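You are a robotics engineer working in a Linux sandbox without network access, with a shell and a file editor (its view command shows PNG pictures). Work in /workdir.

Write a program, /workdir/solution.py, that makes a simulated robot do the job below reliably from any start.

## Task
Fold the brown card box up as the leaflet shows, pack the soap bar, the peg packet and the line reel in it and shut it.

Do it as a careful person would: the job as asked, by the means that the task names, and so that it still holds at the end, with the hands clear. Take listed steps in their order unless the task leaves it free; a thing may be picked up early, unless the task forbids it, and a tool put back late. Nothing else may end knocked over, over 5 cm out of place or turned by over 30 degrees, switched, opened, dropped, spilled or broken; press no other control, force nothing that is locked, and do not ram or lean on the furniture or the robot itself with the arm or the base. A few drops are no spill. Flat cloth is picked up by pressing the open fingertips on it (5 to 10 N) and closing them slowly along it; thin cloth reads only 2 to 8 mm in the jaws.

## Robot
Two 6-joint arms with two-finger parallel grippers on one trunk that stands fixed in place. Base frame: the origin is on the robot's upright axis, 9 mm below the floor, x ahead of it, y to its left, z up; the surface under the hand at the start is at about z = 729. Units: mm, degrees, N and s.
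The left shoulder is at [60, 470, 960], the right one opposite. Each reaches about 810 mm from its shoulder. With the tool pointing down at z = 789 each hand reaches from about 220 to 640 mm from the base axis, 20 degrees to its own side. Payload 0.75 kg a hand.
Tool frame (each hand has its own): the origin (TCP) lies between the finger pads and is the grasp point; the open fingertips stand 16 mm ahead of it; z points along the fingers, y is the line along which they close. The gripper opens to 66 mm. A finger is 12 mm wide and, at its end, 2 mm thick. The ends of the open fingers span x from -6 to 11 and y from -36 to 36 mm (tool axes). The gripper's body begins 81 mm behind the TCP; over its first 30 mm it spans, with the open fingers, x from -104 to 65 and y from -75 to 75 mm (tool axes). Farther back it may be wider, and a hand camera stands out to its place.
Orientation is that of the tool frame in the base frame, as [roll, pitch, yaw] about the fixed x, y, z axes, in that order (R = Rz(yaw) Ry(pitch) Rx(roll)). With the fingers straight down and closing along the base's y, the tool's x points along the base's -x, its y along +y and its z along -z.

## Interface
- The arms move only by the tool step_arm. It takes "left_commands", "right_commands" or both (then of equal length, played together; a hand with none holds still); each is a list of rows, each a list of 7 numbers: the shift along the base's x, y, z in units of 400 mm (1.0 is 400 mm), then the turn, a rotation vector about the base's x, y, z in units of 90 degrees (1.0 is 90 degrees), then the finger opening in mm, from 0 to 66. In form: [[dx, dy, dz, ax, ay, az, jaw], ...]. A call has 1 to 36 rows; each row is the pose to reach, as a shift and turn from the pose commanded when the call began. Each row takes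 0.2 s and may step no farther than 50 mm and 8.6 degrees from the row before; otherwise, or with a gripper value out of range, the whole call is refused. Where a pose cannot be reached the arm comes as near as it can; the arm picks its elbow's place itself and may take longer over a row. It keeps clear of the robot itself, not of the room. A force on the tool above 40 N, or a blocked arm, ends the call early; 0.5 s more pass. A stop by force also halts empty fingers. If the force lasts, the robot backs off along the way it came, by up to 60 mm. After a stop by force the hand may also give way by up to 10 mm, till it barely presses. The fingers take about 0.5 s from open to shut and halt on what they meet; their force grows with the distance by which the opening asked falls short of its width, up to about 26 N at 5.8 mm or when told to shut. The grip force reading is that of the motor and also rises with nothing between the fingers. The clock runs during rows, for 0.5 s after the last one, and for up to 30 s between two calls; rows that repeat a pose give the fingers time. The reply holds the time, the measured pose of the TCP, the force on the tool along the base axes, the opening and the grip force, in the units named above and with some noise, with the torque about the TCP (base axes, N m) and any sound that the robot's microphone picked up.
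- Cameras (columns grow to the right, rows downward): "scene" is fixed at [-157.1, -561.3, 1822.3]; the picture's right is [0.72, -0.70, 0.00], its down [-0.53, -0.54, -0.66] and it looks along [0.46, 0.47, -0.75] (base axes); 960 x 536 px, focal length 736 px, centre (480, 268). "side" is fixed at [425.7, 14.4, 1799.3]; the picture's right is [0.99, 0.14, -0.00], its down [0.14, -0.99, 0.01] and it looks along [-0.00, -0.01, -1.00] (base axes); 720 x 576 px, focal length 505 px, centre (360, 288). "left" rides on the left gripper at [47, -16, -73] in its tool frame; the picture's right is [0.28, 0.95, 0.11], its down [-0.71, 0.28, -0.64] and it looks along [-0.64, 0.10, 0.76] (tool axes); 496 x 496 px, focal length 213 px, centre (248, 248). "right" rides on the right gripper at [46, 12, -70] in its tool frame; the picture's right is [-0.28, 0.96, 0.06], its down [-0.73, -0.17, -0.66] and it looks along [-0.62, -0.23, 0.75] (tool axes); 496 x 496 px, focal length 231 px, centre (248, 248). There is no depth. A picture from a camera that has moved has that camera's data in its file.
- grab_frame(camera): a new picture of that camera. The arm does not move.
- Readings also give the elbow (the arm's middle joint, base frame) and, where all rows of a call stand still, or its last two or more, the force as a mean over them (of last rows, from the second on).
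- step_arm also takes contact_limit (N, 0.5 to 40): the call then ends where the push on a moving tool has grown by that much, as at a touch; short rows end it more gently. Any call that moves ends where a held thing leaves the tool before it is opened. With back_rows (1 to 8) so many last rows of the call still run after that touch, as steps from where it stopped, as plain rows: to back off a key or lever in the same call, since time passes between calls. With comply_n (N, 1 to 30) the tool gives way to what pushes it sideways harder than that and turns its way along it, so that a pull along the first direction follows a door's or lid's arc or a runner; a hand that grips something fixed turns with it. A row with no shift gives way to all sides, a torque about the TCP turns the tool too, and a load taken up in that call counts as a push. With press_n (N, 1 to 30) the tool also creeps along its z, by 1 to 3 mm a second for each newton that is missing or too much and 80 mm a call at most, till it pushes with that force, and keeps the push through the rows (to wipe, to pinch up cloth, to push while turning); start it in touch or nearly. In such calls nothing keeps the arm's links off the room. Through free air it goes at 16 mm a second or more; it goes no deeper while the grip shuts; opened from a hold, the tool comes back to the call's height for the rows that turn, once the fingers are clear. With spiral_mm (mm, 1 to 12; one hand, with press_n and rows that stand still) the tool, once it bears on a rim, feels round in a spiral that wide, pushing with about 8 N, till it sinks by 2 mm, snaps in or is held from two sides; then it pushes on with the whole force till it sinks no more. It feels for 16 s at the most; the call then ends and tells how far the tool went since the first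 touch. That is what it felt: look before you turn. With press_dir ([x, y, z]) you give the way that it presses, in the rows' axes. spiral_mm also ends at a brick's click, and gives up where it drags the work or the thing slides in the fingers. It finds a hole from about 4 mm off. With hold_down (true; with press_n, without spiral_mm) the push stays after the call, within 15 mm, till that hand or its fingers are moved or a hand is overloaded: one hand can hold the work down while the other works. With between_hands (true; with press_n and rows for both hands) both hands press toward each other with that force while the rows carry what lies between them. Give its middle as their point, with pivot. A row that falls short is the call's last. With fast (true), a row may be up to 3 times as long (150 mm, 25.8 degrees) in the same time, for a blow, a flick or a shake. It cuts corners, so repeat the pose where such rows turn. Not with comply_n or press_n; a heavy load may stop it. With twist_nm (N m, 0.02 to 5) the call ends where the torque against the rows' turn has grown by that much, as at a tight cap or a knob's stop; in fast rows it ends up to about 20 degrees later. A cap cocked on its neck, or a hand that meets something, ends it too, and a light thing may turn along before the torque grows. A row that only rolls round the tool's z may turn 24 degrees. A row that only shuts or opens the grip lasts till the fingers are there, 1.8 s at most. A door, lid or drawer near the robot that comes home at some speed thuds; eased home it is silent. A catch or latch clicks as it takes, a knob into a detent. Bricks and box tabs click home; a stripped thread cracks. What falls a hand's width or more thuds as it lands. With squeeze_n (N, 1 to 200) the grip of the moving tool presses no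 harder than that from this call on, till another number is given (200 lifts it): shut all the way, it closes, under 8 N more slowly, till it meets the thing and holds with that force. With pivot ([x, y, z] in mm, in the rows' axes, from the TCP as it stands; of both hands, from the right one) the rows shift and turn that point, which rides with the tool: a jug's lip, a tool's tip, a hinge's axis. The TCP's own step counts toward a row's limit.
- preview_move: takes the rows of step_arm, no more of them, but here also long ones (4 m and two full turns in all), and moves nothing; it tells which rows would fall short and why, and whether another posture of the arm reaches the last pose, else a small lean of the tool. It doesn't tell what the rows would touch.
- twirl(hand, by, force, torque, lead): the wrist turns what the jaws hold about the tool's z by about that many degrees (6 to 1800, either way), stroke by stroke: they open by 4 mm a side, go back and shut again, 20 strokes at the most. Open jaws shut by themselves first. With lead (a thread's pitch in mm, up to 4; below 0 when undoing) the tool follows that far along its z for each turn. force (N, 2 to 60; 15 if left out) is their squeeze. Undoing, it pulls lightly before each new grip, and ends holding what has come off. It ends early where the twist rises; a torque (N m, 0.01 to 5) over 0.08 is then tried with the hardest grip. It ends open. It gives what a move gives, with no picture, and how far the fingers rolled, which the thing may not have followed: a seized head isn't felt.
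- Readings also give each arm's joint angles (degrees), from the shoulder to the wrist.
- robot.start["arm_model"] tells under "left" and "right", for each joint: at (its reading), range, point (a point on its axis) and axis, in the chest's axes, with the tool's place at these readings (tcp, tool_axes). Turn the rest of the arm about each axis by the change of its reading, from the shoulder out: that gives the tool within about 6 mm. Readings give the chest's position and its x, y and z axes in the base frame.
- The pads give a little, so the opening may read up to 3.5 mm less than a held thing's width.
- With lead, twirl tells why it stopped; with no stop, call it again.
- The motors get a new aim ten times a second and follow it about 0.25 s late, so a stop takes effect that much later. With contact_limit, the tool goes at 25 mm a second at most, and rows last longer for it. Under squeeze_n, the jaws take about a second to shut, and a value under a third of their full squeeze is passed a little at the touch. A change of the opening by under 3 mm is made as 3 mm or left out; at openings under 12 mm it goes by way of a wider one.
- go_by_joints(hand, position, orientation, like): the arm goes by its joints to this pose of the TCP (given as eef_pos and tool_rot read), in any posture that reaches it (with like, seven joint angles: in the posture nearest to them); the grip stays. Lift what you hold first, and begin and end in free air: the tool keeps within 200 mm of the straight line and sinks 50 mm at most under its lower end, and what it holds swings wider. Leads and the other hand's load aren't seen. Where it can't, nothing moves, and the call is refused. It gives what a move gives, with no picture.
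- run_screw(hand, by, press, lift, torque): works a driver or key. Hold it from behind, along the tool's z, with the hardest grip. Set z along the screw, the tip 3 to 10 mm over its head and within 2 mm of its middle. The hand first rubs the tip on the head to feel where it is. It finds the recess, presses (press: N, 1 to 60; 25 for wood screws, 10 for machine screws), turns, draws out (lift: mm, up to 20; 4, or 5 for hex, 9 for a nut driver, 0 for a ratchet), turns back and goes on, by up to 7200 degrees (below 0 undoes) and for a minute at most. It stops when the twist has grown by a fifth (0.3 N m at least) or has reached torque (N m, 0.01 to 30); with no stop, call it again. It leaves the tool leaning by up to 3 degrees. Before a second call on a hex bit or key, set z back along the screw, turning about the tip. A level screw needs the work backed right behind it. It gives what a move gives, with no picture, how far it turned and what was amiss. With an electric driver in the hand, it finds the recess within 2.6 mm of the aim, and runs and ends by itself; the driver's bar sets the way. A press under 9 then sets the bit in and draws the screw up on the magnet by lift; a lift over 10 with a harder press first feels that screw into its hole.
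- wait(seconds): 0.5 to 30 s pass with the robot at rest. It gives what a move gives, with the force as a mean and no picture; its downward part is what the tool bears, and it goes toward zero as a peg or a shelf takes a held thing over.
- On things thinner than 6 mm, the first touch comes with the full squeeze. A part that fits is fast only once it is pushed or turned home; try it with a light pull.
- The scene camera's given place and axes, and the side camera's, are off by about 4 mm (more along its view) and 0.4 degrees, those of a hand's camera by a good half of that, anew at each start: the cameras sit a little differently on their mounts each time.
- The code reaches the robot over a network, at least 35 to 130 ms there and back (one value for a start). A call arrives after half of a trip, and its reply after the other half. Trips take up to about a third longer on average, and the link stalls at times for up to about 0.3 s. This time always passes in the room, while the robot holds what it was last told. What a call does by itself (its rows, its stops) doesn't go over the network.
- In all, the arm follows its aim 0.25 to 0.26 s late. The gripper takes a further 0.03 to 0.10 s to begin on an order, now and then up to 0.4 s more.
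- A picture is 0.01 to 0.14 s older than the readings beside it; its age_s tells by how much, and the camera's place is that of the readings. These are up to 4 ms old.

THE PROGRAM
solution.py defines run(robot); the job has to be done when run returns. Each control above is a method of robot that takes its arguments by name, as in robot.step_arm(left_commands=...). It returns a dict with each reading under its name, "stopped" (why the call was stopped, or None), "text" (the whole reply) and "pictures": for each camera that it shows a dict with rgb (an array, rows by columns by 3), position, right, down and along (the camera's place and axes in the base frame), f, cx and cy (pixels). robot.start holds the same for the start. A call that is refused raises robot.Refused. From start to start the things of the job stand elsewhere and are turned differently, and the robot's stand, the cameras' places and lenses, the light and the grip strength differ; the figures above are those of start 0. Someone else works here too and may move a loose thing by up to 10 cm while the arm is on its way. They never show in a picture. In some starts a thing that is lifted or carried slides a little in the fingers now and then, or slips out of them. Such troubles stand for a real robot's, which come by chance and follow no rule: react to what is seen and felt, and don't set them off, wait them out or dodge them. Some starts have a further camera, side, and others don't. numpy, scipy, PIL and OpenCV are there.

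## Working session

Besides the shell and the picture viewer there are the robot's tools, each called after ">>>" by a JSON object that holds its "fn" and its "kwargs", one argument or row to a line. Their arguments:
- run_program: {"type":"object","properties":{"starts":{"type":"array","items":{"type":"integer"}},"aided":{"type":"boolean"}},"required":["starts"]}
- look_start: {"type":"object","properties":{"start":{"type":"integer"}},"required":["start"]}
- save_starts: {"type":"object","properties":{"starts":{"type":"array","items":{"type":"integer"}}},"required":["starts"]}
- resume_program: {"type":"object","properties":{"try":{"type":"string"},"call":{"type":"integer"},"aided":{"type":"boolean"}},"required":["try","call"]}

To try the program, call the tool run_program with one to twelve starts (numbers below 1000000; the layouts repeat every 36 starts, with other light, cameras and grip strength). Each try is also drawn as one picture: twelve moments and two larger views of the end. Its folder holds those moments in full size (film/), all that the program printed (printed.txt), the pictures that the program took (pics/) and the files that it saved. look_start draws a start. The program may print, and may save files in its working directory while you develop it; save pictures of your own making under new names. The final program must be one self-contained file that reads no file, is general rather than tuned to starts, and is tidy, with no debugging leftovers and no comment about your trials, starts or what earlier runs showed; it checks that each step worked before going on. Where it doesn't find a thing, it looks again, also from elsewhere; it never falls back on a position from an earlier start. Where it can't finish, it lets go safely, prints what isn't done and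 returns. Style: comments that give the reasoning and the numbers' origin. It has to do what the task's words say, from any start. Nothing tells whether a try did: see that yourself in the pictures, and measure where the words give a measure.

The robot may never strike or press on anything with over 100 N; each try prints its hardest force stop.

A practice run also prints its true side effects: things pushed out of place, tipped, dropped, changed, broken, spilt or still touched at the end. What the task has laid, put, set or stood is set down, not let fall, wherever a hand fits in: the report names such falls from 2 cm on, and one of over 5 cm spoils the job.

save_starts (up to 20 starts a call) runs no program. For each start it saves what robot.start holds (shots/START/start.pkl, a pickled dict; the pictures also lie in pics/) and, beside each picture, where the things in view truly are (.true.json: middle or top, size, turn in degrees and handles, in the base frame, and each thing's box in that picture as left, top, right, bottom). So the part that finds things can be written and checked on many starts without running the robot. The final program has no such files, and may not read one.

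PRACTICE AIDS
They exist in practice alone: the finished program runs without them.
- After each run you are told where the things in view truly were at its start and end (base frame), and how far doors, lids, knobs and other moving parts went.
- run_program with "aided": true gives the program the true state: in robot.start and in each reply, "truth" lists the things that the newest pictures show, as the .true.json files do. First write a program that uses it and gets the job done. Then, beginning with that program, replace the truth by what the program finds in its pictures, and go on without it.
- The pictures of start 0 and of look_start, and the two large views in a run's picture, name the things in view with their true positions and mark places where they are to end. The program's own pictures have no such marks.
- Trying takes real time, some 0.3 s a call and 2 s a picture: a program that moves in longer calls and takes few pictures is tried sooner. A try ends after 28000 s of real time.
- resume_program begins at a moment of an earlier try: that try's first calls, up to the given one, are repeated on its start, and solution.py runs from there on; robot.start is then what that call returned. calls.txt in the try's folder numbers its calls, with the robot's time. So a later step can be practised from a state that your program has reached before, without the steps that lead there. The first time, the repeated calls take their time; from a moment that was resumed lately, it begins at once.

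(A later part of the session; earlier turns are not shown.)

```bash
cd /workdir && cat src/c_model.py src/d_eyes.py src/d_goods.py
```

```text
# ---------------------------------------------------------------- the blank

CARD = 2.8
HALF_U, HALF_V, WALL = 96.6, 89.1, 51.1
EAR_V = 85.7


def mirrored(half):
    return half + [(-u, v) for u, v in half[::-1]]


def die_cut():
    """name: (parent, point of the crease, its axis, outline), in the flat blank's frame."""
    cut = {
        "base": (None, (0, 0), X, mirrored([(96.6, -89.1), (96.6, 89.1)])),
        "front": ("base", (0, -89.1), -X, mirrored([(98, -140.2), (98, -96), (96.6, -89.1)])),
        "top": ("front", (0, -140.2), -X, mirrored([(93.5, -147), (93.5, -140.2)])),
        "inner": ("top", (0, -147), -X, mirrored([(36, -196.7), (38, -200), (70, -200), (72, -196.7), (91, -196.7), (93.5, -147)])),
        "back": ("base", (0, 89.1), X, mirrored([(96.6, 89.1), (96.6, 140.2)])),
        "lid": ("back", (0, 140.2), X, mirrored([(92.1, 140.2), (92.1, 308.6)])),
        "flap": ("lid", (0, 308.6), X, mirrored([(87.5, 308.6), (75.4, 351)])),
    }
    for s in (-1, 1):
        cut["side", s] = ("base", (s * 96.6, 0), -s * Y, [(s * u, v) for u, v in [(96.6, -85.7), (147.7, -85.7), (147.7, 85.7), (96.6, 85.7)]])
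        cut["wing", s] = ("lid", (s * 92.1, 224), -s * Y, [(s * u, v) for u, v in [(92.1, 146), (103, 149), (113, 156.5), (122, 167), (135, 193), (135, 284.8), (92.1, 301.5)]])
        for e in (-1, 1):
            cut["ear", s, e] = (("side", s), (s * 122, e * 85.7), e * X, [(s * u, e * v) for u, v in [(99.7, 85.7), (146, 85.7), (146, 125.5), (136, 145 - 0.7 * e), (99.7, 145 - 0.7 * e)]])
    return cut


CUT = die_cut()
PANELS = list(CUT)
SLOTS = [[(s * 36, -85.0), (s * 72, -85.0), (s * 72, -79.8), (s * 36, -79.8)] for s in (-1, 1)]


def inside(outline, points):
    """Which of the points (n by 2) lie in a polygon."""
    a = np.asarray(outline, float)
    b = np.roll(a, -1, 0)
    u, v = points[:, :1], points[:, 1:2]
    cross = (a[:, 1] > v) != (b[:, 1] > v)
    at = a[:, 0] + (v - a[:, 1]) * (b[:, 0] - a[:, 0]) / (b[:, 1] - a[:, 1] + 1e-12)
    return (cross & (u < at)).sum(1) % 2 == 1


def edge_samples(spacing=7):
    """Points on the cut edges and creases: panel number, place, outward normal, is it a crease."""
    rows = []
    for k, name in enumerate(PANELS):
        _, point, axis, outline = CUT[name]
        for ring in [outline] + (SLOTS if name == "base" else []):
            ring, hole = np.array(ring, float), ring is not outline
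            for a, b in zip(ring, np.roll(ring, -1, 0)):
                n = int(np.linalg.norm(b - a) / spacing)
                if n == 0:
                    continue
                places = a + (b - a) * ((np.arange(n) + 0.5) / n)[:, None]
                out = unit([b[1] - a[1], a[0] - b[0]])
                if inside(ring, places[:1] + 0.1 * out)[0] != hole:
                    out = -out
                for p in places:
                    beyond = [other for other in PANELS if other != name and inside(CUT[other][3], (p + 0.3 * out)[None])[0]]
                    if not beyond or beyond[0] == CUT[name][0]:
                        rows.append((k, *p, 0, *out, 0, bool(beyond)))
    rows = np.array(rows)
    return rows[:, 0].astype(int), rows[:, 1:4], rows[:, 4:7], rows[:, 7] > 0


EDGE_PANEL, EDGE_PLACE, EDGE_OUT, EDGE_CREASE = edge_samples()


def frames(angles):
    """Pose of each panel in the box's frame, for crease angles given by name."""
    out = {None: np.eye(4)}
    for name, (parent, point, axis, _) in CUT.items():
        angle = angles.get(name, 0)
        out[name] = out[parent] @ about(np.array([*point, 0.0]), axis, angle) if angle else out[parent]
    return out


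# ---------------------------------------------------------------- pictures

class View:
    def __init__(self, picture):
        self.rgb = np.ascontiguousarray(picture["rgb"])
        u, _, v = np.linalg.svd(np.array([picture["right"], picture["down"], picture["along"]], float).T)
        self.given = pose(picture["position"], u @ v)
        self.place = self.given.copy()
        self.f, self.centre = picture["f"], np.array([picture["cx"], picture["cy"]]) - 0.5
        r, g, b = cv2.split(np.log(self.rgb.astype(np.float32) + 12))
        self.tones = cv2.merge([(r + g + b) / 3, r - g, (r + g) / 2 - b])
        light = cv2.GaussianBlur(self.rgb.max(2), (0, 0), 1)
        dark = (light < 0.36 * np.percentile(light, 85)).astype(np.uint8)
        self.dark = cv2.dilate(cv2.morphologyEx(dark, cv2.MORPH_OPEN, np.ones((7, 7), np.uint8)), np.ones((7, 7), np.uint8))

    def project(self, points, place=None):
        p = apply(inverse(self.place if place is None else place), points)
        return self.centre + self.f * p[..., :2] / np.maximum(p[..., 2:], 5)

def sample(image, pixels, outside=0):
    flat = pixels.reshape(len(pixels), -1, 2).astype(np.float32)
    got = cv2.remap(image, flat[..., 0], flat[..., 1], cv2.INTER_LINEAR, borderMode=cv2.BORDER_CONSTANT, borderValue=outside)
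    return got.reshape(pixels.shape[:-1] + image.shape[2:])


def hidden(points, eye, panels, own=None):
    """Which points a panel hides from the eye."""
    out = np.zeros(len(points), bool)
    for k, name in enumerate(PANELS):
        back = inverse(panels[k])
        e, p = apply(back, eye), apply(back, points)
        test = np.flatnonzero((p[:, 2] * np.sign(e[2]) < -0.5) & (own != k))
        hit = p[test] + (e - p[test]) * (p[test, 2] / (p[test, 2] - e[2]))[:, None]
        out[test] |= inside(CUT[name][3], hit)
    return out


def panel_poses(box, angles):
    f = frames(angles)
    return np.array([box @ f[name] for name in PANELS])


class Edges:
    """The box's edges that a view should show, and how well the picture backs each at each sideways offset."""

    def __init__(self, view, place, panels, reach, skip=()):
        eye = place[:3, 3]
        t = panels[EDGE_PANEL]
        mid = np.einsum("nij,nj->ni", t[:, :3, :3], EDGE_PLACE) + t[:, :3, 3]
        out, up = np.einsum("nij,nj->ni", t[:, :3, :3], EDGE_OUT), t[:, :3, 2]
        sight = unit(eye - mid)
        face = np.sign((sight * up).sum(1))
        pixel = view.project(mid, place)
        along = view.project(mid + np.cross(up, out), place) - pixel
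        scale = np.linalg.norm(along, axis=1) + 1e-9
        along /= scale[:, None]
        normal = along[:, ::-1] * [1, -1]
        across = ((view.project(mid + out, place) - pixel) * normal).sum(1)
        thick = abs(((view.project(mid + up, place) - pixel) * normal).sum(1)) * CARD
        parent = panels[[PANELS.index(CUT[n][0] or n) for n in PANELS]][EDGE_PANEL][:, :3, 2]
        bent = EDGE_CREASE & ((parent * up).sum(1) < 0.8)
        rim = ~EDGE_CREASE & ((sight * out).sum(1) > 0) & (thick > 0.35)
        lift = np.where(rim, 0, face * CARD / 2)
        self.local = EDGE_PLACE + lift[:, None] * Z
        pixel = view.project(mid + up * lift[:, None], place)
        size = view.rgb.shape[1::-1]
        keep = (apply(inverse(place), mid)[:, 2] > 25) & (pixel > 3).all(1) & (pixel < np.subtract(size, 4)).all(1)
        keep &= ~np.isin(EDGE_PANEL, [PANELS.index(n) for n in skip])
        keep &= ~EDGE_CREASE | bent | ((abs(across) > 0.3) & (face > 0))
        keep[keep] = ~hidden((mid + 2 * sight)[keep], eye, panels, EDGE_PANEL[keep])
        keep &= sample(view.dark, pixel[None], 1)[0] == 0
        self.index = np.flatnonzero(keep)
        self.view, self.reach = view, reach
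        self.local, self.panel, self.pixel, self.normal = self.local[keep], EDGE_PANEL[keep], pixel[keep], normal[keep]
        self.weight = np.clip(scale[keep] * 7 / 6, 0.3, 1)
        self.offsets = np.arange(-reach, reach + 1.0)
        if not keep.any():
            self.score = np.zeros((0, len(self.offsets)))
            return
        rim, bent, crease = rim[keep], bent[keep], EDGE_CREASE[keep]
        span = np.arange(-reach - 9, reach + 10.0)
        run = np.linspace(-1, 1, 7) * np.clip(3.5 * scale[keep], 3, 7)[:, None]
        grid = self.pixel[:, None, None] + span[:, None, None] * self.normal[:, None, None] + run[:, None, :, None] * along[keep][:, None, None]
        patch = sample(view.tones, grid)
        profile, flutes = patch.mean(2), abs(np.diff(patch[..., 0], 2)).mean(2)
        flutes -= 1.5 * np.median(flutes, 1, keepdims=True)
        blind = ndimage.maximum_filter1d(sample(view.dark, grid, 1).max(2), 5, 1) > 0
        slope = ndimage.gaussian_filter1d(profile, 1.2, 1, order=1)
        step = np.sqrt(((slope / [0.016, 0.0045, 0.008]) ** 2).sum(2))
        width = np.where(crease, 1.7 * abs(across[keep]), 0.5 * thick[keep])
        ridge = np.zeros_like(step)
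        sigmas = np.array([1.0, 1.5, 2.2, 3.2])
        nearest = abs(np.log(width[:, None] / sigmas + 1e-9)).argmin(1)
        for k, sigma in enumerate(sigmas):
            line = profile[nearest == k, :, 0]
            smooth = ndimage.gaussian_filter1d(line, 0.7 * sigma, 1)
            d = int(round(2.2 * sigma))
            left, right = np.roll(smooth, d, 1) - smooth, np.roll(smooth, -d, 1) - smooth
            ridge[nearest == k] = np.maximum(0, np.minimum((left + right) / 2, 2 * np.minimum(left, right)))
        cut = np.maximum(ridge / 0.04, np.minimum(0.6 * step, 1.3 + 0.02 * step)) + np.maximum(0, flutes) / 0.04
        raw = np.where((crease & ~bent)[:, None], ridge / 0.022, np.where(rim[:, None], cut, step))
        raw = ndimage.gaussian_filter1d(raw, 0.6, 1)
        score = raw ** 2 / (raw ** 2 + 3) * (raw / (ndimage.maximum_filter1d(raw, 7, 1) + 1e-6)) ** 4
        self.score = np.where(blind, 0.1, score)[:, 9:-9]

    def shift(self, place, panels):
        t = panels[self.panel]
        points = np.einsum("nij,nj->ni", t[:, :3, :3], self.local) + t[:, :3, 3]
        return ((self.view.project(points, place) - self.pixel) * self.normal).sum(1)


def align(views, scene, spread, skip=(), search=True, x=None):
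    """Fit numbers x (prior: zero, give or take spread) so that the edges of scene(x) lie on those in the views.

    scene(x) gives the cameras' poses and the panels' poses.
    """
    spread = np.asarray(spread, float)
    n = len(spread)
    x = np.zeros(n) if x is None else np.asarray(x) / spread
    rng = np.random.default_rng(0)
    for reach in (36, 10, 6) if search else (10, 6):
        places, panels = scene(x * spread)
        edges = [Edges(v, p, panels, reach, skip) for v, p in zip(views, places)]
        columns = []
        for k in range(n):
            places, panels = scene((x + 0.01 * np.eye(n)[k]) * spread)
            columns.append(np.concatenate([e.shift(p, panels) for e, p in zip(edges, places)]) / 0.01)
        jac = np.array(columns).T
        score, weight = np.concatenate([e.score for e in edges]), np.concatenate([e.weight for e in edges])
        if len(score) < 10:
            return x * spread, np.diag(spread ** 2), 0.0
        offsets, rows = edges[0].offsets, np.arange(len(score))
        d = np.zeros(n)
        if reach > 10:
            crowd = rng.normal(size=(600, n))
            crowd[0] = 0
            for blur in (6, 6, 4, 4, 2.5, 2.5, 1.5, 1.5):
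                soft = ndimage.gaussian_filter1d(score, blur, 1, mode="nearest") * blur ** 0.5
                soft = (soft - soft.mean(1, keepdims=True)) * weight[:, None]
                soft[:, [0, -1]] = 0
                at = np.clip(np.rint(crowd @ jac.T).astype(int) + reach, 0, 2 * reach)
                merit = soft[rows, at].sum(1) - 0.25 * ((x + crowd) ** 2).sum(1)
                best = crowd[np.argsort(-merit)[:30]]
                shape = np.linalg.cholesky(np.linalg.inv(n * jac.T @ jac / len(jac) / blur ** 2 + 4 * np.eye(n)))
                crowd = np.r_[best, np.repeat(best, 15, 0) + rng.normal(size=(450, n)) @ shape.T]
            d = best[0]
        for sigma in {36: (3, 2.5, 2, 2), 10: (3, 2.5, 2, 2, 1.5, 1.5), 6: (1.5, 1.5, 1.2, 1.2, 1.2, 1.2)}[reach]:
            near = score * np.exp(-0.5 * ((offsets - (jac @ d)[:, None]) / sigma) ** 2)
            total = near.sum(1)
            trust = 0.5 * weight * total ** 2 / (total ** 2 + 0.3) / sigma ** 2
            info = jac.T @ (jac * trust[:, None]) + np.eye(n)
            d = np.linalg.solve(info, jac.T @ (trust * (near @ offsets) / (total + 1e-9)) - x)
        x = x + d
    support = (weight * np.minimum(total, 1)).sum() / (weight.sum() + 5)
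    return x * spread, np.linalg.inv(info) * np.outer(spread, spread), support


def nudge(t, x, centre=None):
    """Pose t shifted by x[:3] (mm) and turned by x[3:6] (degrees, base axes) about a centre."""
    centre = t[:3, 3] if centre is None else centre
    r = rot(np.radians(x[3:6]))
    return pose(centre + x[:3] - r @ centre, r) @ t


# ---------------------------------------------------------------- looking

CELL = 2.5
TABLE = np.stack(np.meshgrid(np.arange(-200, 1000, CELL), np.arange(-600, 900, CELL), indexing="ij"), -1)


def from_above(view, image, z, outside=0):
    """A picture laid out on the level plane at height z, one pixel for each cell of TABLE."""
    return sample(image, view.project(np.dstack([TABLE, np.full(TABLE.shape[:2], z)])), outside)


def edge_maps(view, z):
    """For twelve directions of an edge's normal, how much each cell of a level plane looks like such an edge."""
    tones = from_above(view, cv2.GaussianBlur(view.tones, (0, 0), 0.8), z) / np.float32([0.016, 0.0045, 0.008])
    blind = cv2.dilate(from_above(view, view.dark, z, 1), np.ones((5, 5), np.uint8)) > 0
    gx, gy = np.gradient(tones, axis=(0, 1))
    xx, xy, yy = [cv2.GaussianBlur((a * b).sum(2), (0, 0), 0.9) for a, b in ((gx, gx), (gx, gy), (gy, gy))]
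    maps = []
    for a in np.radians(np.arange(12) * 30.0):
        score = np.maximum(0, ((xx - yy) * float(np.cos(a)) + 2 * xy * float(np.sin(a))) / (xx + yy + 3)) ** 2 * ~blind
        maps.append((score - cv2.blur(score, (13, 13))) * ~blind)
    return maps


def search(views, z, angles, skip=()):
    """The pose on the table at which the box's level edges fit the views best, and how clearly it beats any other."""
    panels = panel_poses(np.eye(4), angles)[EDGE_PANEL]
    points = np.einsum("nij,nj->ni", panels[:, :3, :3], EDGE_PLACE) + panels[:, :3, 3]
    runs = np.einsum("nij,nj->ni", panels[:, :3, :3], np.cross(Z, EDGE_OUT))
    use = (abs(runs[:, 2]) < 0.35) & (points[:, 2] < 60) & ~np.isin(EDGE_PANEL, [PANELS.index(name) for name in skip])
    points, runs, weights = points[use], runs[use], np.where(EDGE_CREASE[use], 0.3, 1).astype(np.float32)
    layers = np.rint(points[:, 2] / 12.5) * 12.5
    margin = int(380 / CELL)
    size = np.subtract(TABLE.shape[:2], 2 * margin)
    yaws, total = np.arange(-50, 50.5, 1.25), 0
    for view in views:
        maps = {layer: edge_maps(view, z + layer) for layer in set(layers)}
        fit = np.zeros((len(yaws), *size), np.float32)
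        for sheet, yaw in zip(fit, yaws):
            cells = np.rint(points @ turn(Z, yaw).T / CELL).astype(int) + margin
            ways = np.rint((heading(runs.T) + yaw + 90) / 15).astype(int) % 12
            for (i, j, _), way, layer, weight in zip(cells, ways, layers, weights):
                sheet += weight * maps[layer][way][i:i + size[0], j:j + size[1]]
        total = total + ndimage.uniform_filter(ndimage.maximum_filter(fit, (4, 9, 9)), (2, 3, 3)) ** 2
    k, i, j = np.unravel_index(total.argmax(), total.shape)
    best = total[k, i, j]
    total[:, max(0, i - 12):i + 13, max(0, j - 12):j + 13] = 0
    return pose([*TABLE[i + margin, j + margin], z], turn(Z, yaws[k])), best / total.max()


FLAT = panel_poses(np.eye(4), {})


class Eyes:
    """The cameras, and the fit of their errors and the arms' on the flat blank."""

    def __init__(self, robot, arms):
        self.robot, self.arms = robot, arms
        pictures = robot.start["pictures"]
        self.fixed = [camera for camera in pictures if camera not in HANDS]
        self.mount = {camera: np.zeros(6) for camera in pictures}
        self.first = {camera: self.view(camera, picture) for camera, picture in pictures.items()}
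        self.bracket = {h: inverse(arms[h].reading) @ self.first[h].given for h in HANDS}

    def errors(self):
        return [self.arms[h].error for h in HANDS] + list(self.mount.values())

    def forget(self):
        for error in self.errors():
            error[:] = 0

    def view(self, camera, picture=None):
        view = View(picture or self.robot.grab_frame(camera=camera)["pictures"][camera])
        view.camera, view.seen = camera, None
        if camera in HANDS:
            view.q = self.arms[camera].q.copy()
            view.bracket = inverse(self.arms[camera].chain(view.q)[0]) @ view.given
        view.place = self.place(view)
        return view

    def place(self, view):
        error = self.mount[view.camera]
        given = self.arms[view.camera].true(view.q) @ view.bracket if view.camera in HANDS else view.given
        return given @ pose(error[:3], rot(np.radians(error[3:])))

    def shows(self, hand, goal, points):
        """Which points the hand's camera would show from a pose; the fingers fill the picture's lower half."""
        view = self.first[hand]
        share = view.project(points, goal @ self.bracket[hand]) / view.rgb.shape[1::-1]
        return ((share > 0.03) & (share < [0.97, 0.42])).all(-1)

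    def sight(self, view, box):
        """Where a camera stands in the flat blank's frame, by its picture alone."""
        place = inverse(box) @ self.place(view)
        x, spread, view.support = align([view], lambda x: ([nudge(place, x, 0 * Z)], FLAT), [12, 12, 7, 1.5, 1.5, 3])
        view.seen = nudge(place, x, 0 * Z)
        view.weights = np.linalg.cholesky(np.linalg.inv(spread + np.diag([0.5, 0.5, 0.5, 0.1, 0.1, 0.1]) ** 2)).T

    def calibrate(self, views, box, anew=False):
        """Fit the blank's pose, the joints' offsets and the cameras' mounts to the sightings; odd ones count little."""
        for view in views:
            if anew or view.seen is None:
                self.sight(view, box)
        errors = self.errors()
        spread = np.r_[[1, 0.5, 0.5, 2, 2, 2] * 2, np.concatenate([np.repeat([2, 0.25] if c in HANDS else [4, 0.4], 3) for c in self.mount]), 50, 50, 20, 10]

        def misses(x):
            x = x * spread
            for error, values in zip(errors, x[:-4].reshape(-1, 6)):
                error[:] = values
            moved = nudge(box, np.r_[x[-4:-1], 0, 0, x[-1]])
            motions = [inverse(moved) @ self.place(v) @ inverse(v.seen) for v in views]
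            return np.array([v.weights @ np.r_[m[:3, 3], np.degrees(rotvec(m))] for v, m in zip(views, motions)]), moved

        x = np.r_[np.concatenate(errors), np.zeros(4)] / spread
        miss = misses(x)[0]
        jac = np.stack([(misses(x + step)[0] - miss) * 1e3 for step in 1e-3 * np.eye(len(x))], -1)
        trust = np.ones(len(views))
        for scale in np.geomspace(2000, 20, 12):
            step = np.linalg.solve(np.einsum("n,nij,nik->jk", trust, jac, jac) + np.eye(len(x)), -np.einsum("n,nij,ni->j", trust, jac, miss) - x)
            trust = 1 / (1 + ((miss + jac @ step) ** 2).sum(1) / scale)
        return misses(x + step)[1], trust


def branch(names):
    """These panels and all that hang on them."""
    out = list(names)
    for name, (parent, *_) in CUT.items():
        if parent in out and name not in out:
            out.append(name)
    return out


def refine(views, box, angles, loose, skip=(), slide=0):
    """Fit the box's pose on the table and the loose creases' angles; with slide (mm), search that far for the pose."""
    def state(x):
        return nudge(box, np.r_[x[:2], 0, 0, 0, x[2]]), {**angles, **{name: angles[name] + a for name, a in zip(loose, x[3:])}}

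    def scene(x):
        shifts = np.zeros((len(views), 3)) if slide else x[3 + len(loose):].reshape(-1, 3)
        return [pose(shift) @ view.place for view, shift in zip(views, shifts)], panel_poses(*state(x))

    spread = [slide, slide, slide / 3] if slide else [3, 3, 1] + [2.5] * len(loose) + [0.3 if view.camera in HANDS else 1 for view in views for _ in "xyz"]
    x, _, support = align(views, scene, spread, skip, slide > 0)
    return *state(x), support


def merit(views, box, angles, name, later=()):
    """How much of the edges that move with a crease the views do show, less what is missing."""
    panels = panel_poses(box, angles)
    edges = [Edges(view, view.place, panels, 1, set(PANELS) - set(branch([name])) | set(branch(later))) for view in views]
    moving = ~EDGE_CREASE | ~np.isin(EDGE_PANEL, [PANELS.index(name), PANELS.index("inner")])
    moving &= abs(EDGE_PLACE[:, 0]) != 99.7
    return sum((e.weight * moving[e.index]) @ (e.score.max(1, initial=0) - 0.35) for e in edges)


def track(views, box, angles, worked):
    """Follow the box: its pose by the panels that were left alone, then each worked crease's angle, then all at once."""
    box = refine(views, box, angles, [], branch(worked), 12)[0]
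    for k, name in enumerate(worked):
        span = np.arange(-36 if name[0] == "ear" else 0, 115, 0.7 if name in ("back", "lid") else 2)
        options = [{**angles, name: a} for a in span]
        if name == "front":
            options += [{**option, "top": angles.get("top", 0) - less} for option in options for less in (4, 8)]
        angles = max(options, key=lambda option: merit(views, box, option, name, worked[k + 1:]))
    return refine(views, box, angles, [name for name in angles if name in branch(worked) or name not in branch(["top"])])


def lid_slope(views, box):
    """The lid's angle over the rim at which two views agree best about its print, and how well they do."""
    grid = np.dstack(np.mgrid[-85:85, 150:300, 0:1]) - CARD / 2 * Z

    def likeness(slope):
        points = apply(box @ frames({"back": 88, "lid": 92 - slope})["lid"], grid)
        a, b = [ndimage.gaussian_laplace(sample(view.tones, view.project(points))[..., 0], 1.5) for view in views]
        seen = cv2.dilate(sum(sample(view.dark, view.project(points), 1) for view in views), disc(12)) == 0
        return a[seen] @ b[seen] / (np.linalg.norm(a[seen]) * np.linalg.norm(b[seen]) + 0.1)

    return max((likeness(slope), slope) for slope in np.arange(-3, 15, 0.5))[::-1]


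def disc(radius):
    size = 2 * int(radius / CELL) + 1
    return cv2.getStructuringElement(cv2.MORPH_ELLIPSE, (size, size))


def cells(points):
    """Indices into TABLE for points of the base frame."""
    index = np.clip(np.rint((np.asarray(points)[..., :2] - TABLE[0, 0]) / CELL), 0, np.subtract(TABLE.shape[:2], 1)).astype(int)
    return index[..., 0], index[..., 1]


def tray_in(covered):
    """The oblong of a tray's size that stands out best from a map of the covered cells."""
    def outside(points, yaw, length, width):
        return (abs(points @ turn(Z, yaw)[:2, :2]) - [length / 2, width / 2]).max(-1)

    offsets, found = CELL * np.dstack(np.mgrid[-80:81, -80:81]), []
    for shape in np.mgrid[0:180:3, 280:326:15, 128:149:10].reshape(3, -1).T:
        out = outside(offsets, *shape)
        weights = np.float32(0.3 * (out < 0) - 1.2 * np.sign(out) * (abs(out) < 15))
        _, fit, _, (j, i) = cv2.minMaxLoc(cv2.matchTemplate(covered[:420, :340], weights, cv2.TM_CCORR))
        found.append((fit, *shape, i + 80, j + 80))
    _, *shape, i, j = max(found)
    return outside(TABLE - TABLE[i, j], *shape) < 0


def chart(views, box):
    """For each cell, how far it is from the things that stand on the table, and how far inside the table's edge."""
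    places = apply(inverse(box), np.c_[TABLE.reshape(-1, 2), np.zeros(TABLE.size // 2)])
    blank = np.any([inside(outline, places) for *_, outline in CUT.values()], 0).reshape(TABLE.shape[:2]).astype(np.uint8)
    blank = cv2.dilate(blank, disc(10))
    border = cv2.dilate(blank, disc(50)) > blank
    votes = 100.0 * blank
    for view in views:
        tones = cv2.GaussianBlur(from_above(view, view.tones, box[2, 3]), (0, 0), 1.5)
        seen = from_above(view, view.dark | (view.rgb[..., 0] > 245), box[2, 3], 1) == 0
        seen &= np.linalg.norm(TABLE - view.place[:2, 3], axis=2) < 2.5 * (view.place[2, 3] - box[2, 3])
        if (border & seen).sum() > 1500:
            wood = np.median(tones[border & seen], 0)
            like = (((tones - wood) / [0.6, 0.035 + 0.08 * wood[2], max(0.075, 0.25 * wood[2])]) ** 2).sum(2) < 1
            votes += seen * (cv2.morphologyEx(like.astype(np.uint8), cv2.MORPH_OPEN, disc(10)) - 0.4)
    parts = ndimage.label(cv2.morphologyEx((votes > 0).astype(np.uint8), cv2.MORPH_OPEN, disc(10)))[0]
    bare = (parts == parts[cells(box[:3, 3])]).astype(np.uint8)
    top = cv2.fillConvexPoly(np.zeros_like(bare), cv2.convexHull(cv2.findNonZero(bare)), 1)
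    covered = top & (1 - bare) & (votes != 0)
    tray = np.uint8(tray_in(np.float32(covered) - bare))
    things = tray | (cv2.morphologyEx(covered, cv2.MORPH_OPEN, disc(40)) > cv2.dilate(tray, disc(30)))
    return [CELL * (ndimage.distance_transform_edt(free) - ndimage.distance_transform_edt(1 - free)) for free in (1 - things, top)]



# ---------------------------------------------------------------- the goods

GOODS = {"soap bar": (80, 50, [0, -0.8, 1]), "peg packet": (86, 42, [0, -0.5, -0.5]), "line reel": (54, 54, [0, 0.75, -0.35])}
TALL = 22
FINE = 1.25


def traits(view, grid, hue):
    """What a view shows on a level grid: the way that edges run (two numbers), colour, and print."""
    pixels = view.project(grid)
    tones = cv2.GaussianBlur(sample(cv2.GaussianBlur(view.tones, (0, 0), 0.7), pixels), (0, 0), 0.6)
    shade = cv2.dilate(sample(view.dark, pixels, 2), np.ones((5, 5), np.uint8))
    seen = np.float32(shade == 0)
    gx, gy = np.gradient(tones / np.float32([0.03, 0.012, 0.02]), axis=(0, 1))
    xx, xy, yy = [cv2.GaussianBlur((a * b).sum(2), (0, 0), 0.7) for a, b in ((gx, gx), (gx, gy), (gy, gy))]
    colour = tones @ np.float32(hue)
    colour -= cv2.blur(colour * seen, (121, 121)) / (cv2.blur(seen, (121, 121)) + 0.01)
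    a, b, c = [cv2.blur(m * seen, (7, 7)) for m in (xx, xy, yy)]
    busy = a + c - np.hypot(a - c, 2 * b)
    edge = (shade < 2) / (xx + yy + 3)
    return np.dstack([(xx - yy) * edge, 2 * xy * edge, colour * seen, busy / (busy + 3) * seen])


def stencil(name, yaw, scale):
    """The weights that the traits have for a thing's top, turned by yaw."""
    length, width, _ = GOODS[name]
    x, y = np.mgrid[-48:49, -48:49] * FINE
    u, v, _ = np.moveaxis(np.dstack([x, y, 0 * x]) @ turn(Z, yaw), -1, 0)
    out = np.hypot(u, v) - scale * width / 2 if length == width else np.maximum(abs(u) - scale * length / 2, abs(v) - scale * width / 2)
    gx, gy = np.gradient(np.tanh(out / 2))
    rim, halo, label = [band / band.sum() for band in ((-9 < out) & (out < -1), (2 < out) & (out < 12), out < -10)]
    return np.dstack([*np.array([gx * gx - gy * gy, 2 * gx * gy]) / (gx * gx + gy * gy).sum(), 3 * (rim - halo), 0.5 * label]).astype(np.float32)


def locate(view, name, centre, reach):
    """How well a thing's top fits the level plane through a centre at best, within reach of it; its pose and its width."""
    length, width, hue = GOODS[name]
    steps = np.arange(-reach - 60, reach + 60.1, FINE)
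    grid = np.stack(np.meshgrid(steps, steps, 0, indexing="ij"), -1)[:, :, 0] + centre
    maps, found = traits(view, grid, hue), []
    for yaw in range(0, 180, 180 if length == width else 10 if reach > 50 else 3):
        for scale in (1,) if reach > 50 else (0.94, 1, 1.06):
            _, fit, _, (j, i) = cv2.minMaxLoc(cv2.matchTemplate(maps, stencil(name, yaw, scale), cv2.TM_CCORR))
            found.append((fit, pose(grid[i + 48, j + 48], turn(Z, yaw)), scale * width))
    best = max(found, key=lambda option: option[0])
    return locate(view, name, best[1][:3, 3], 10) if reach > 50 else best
```

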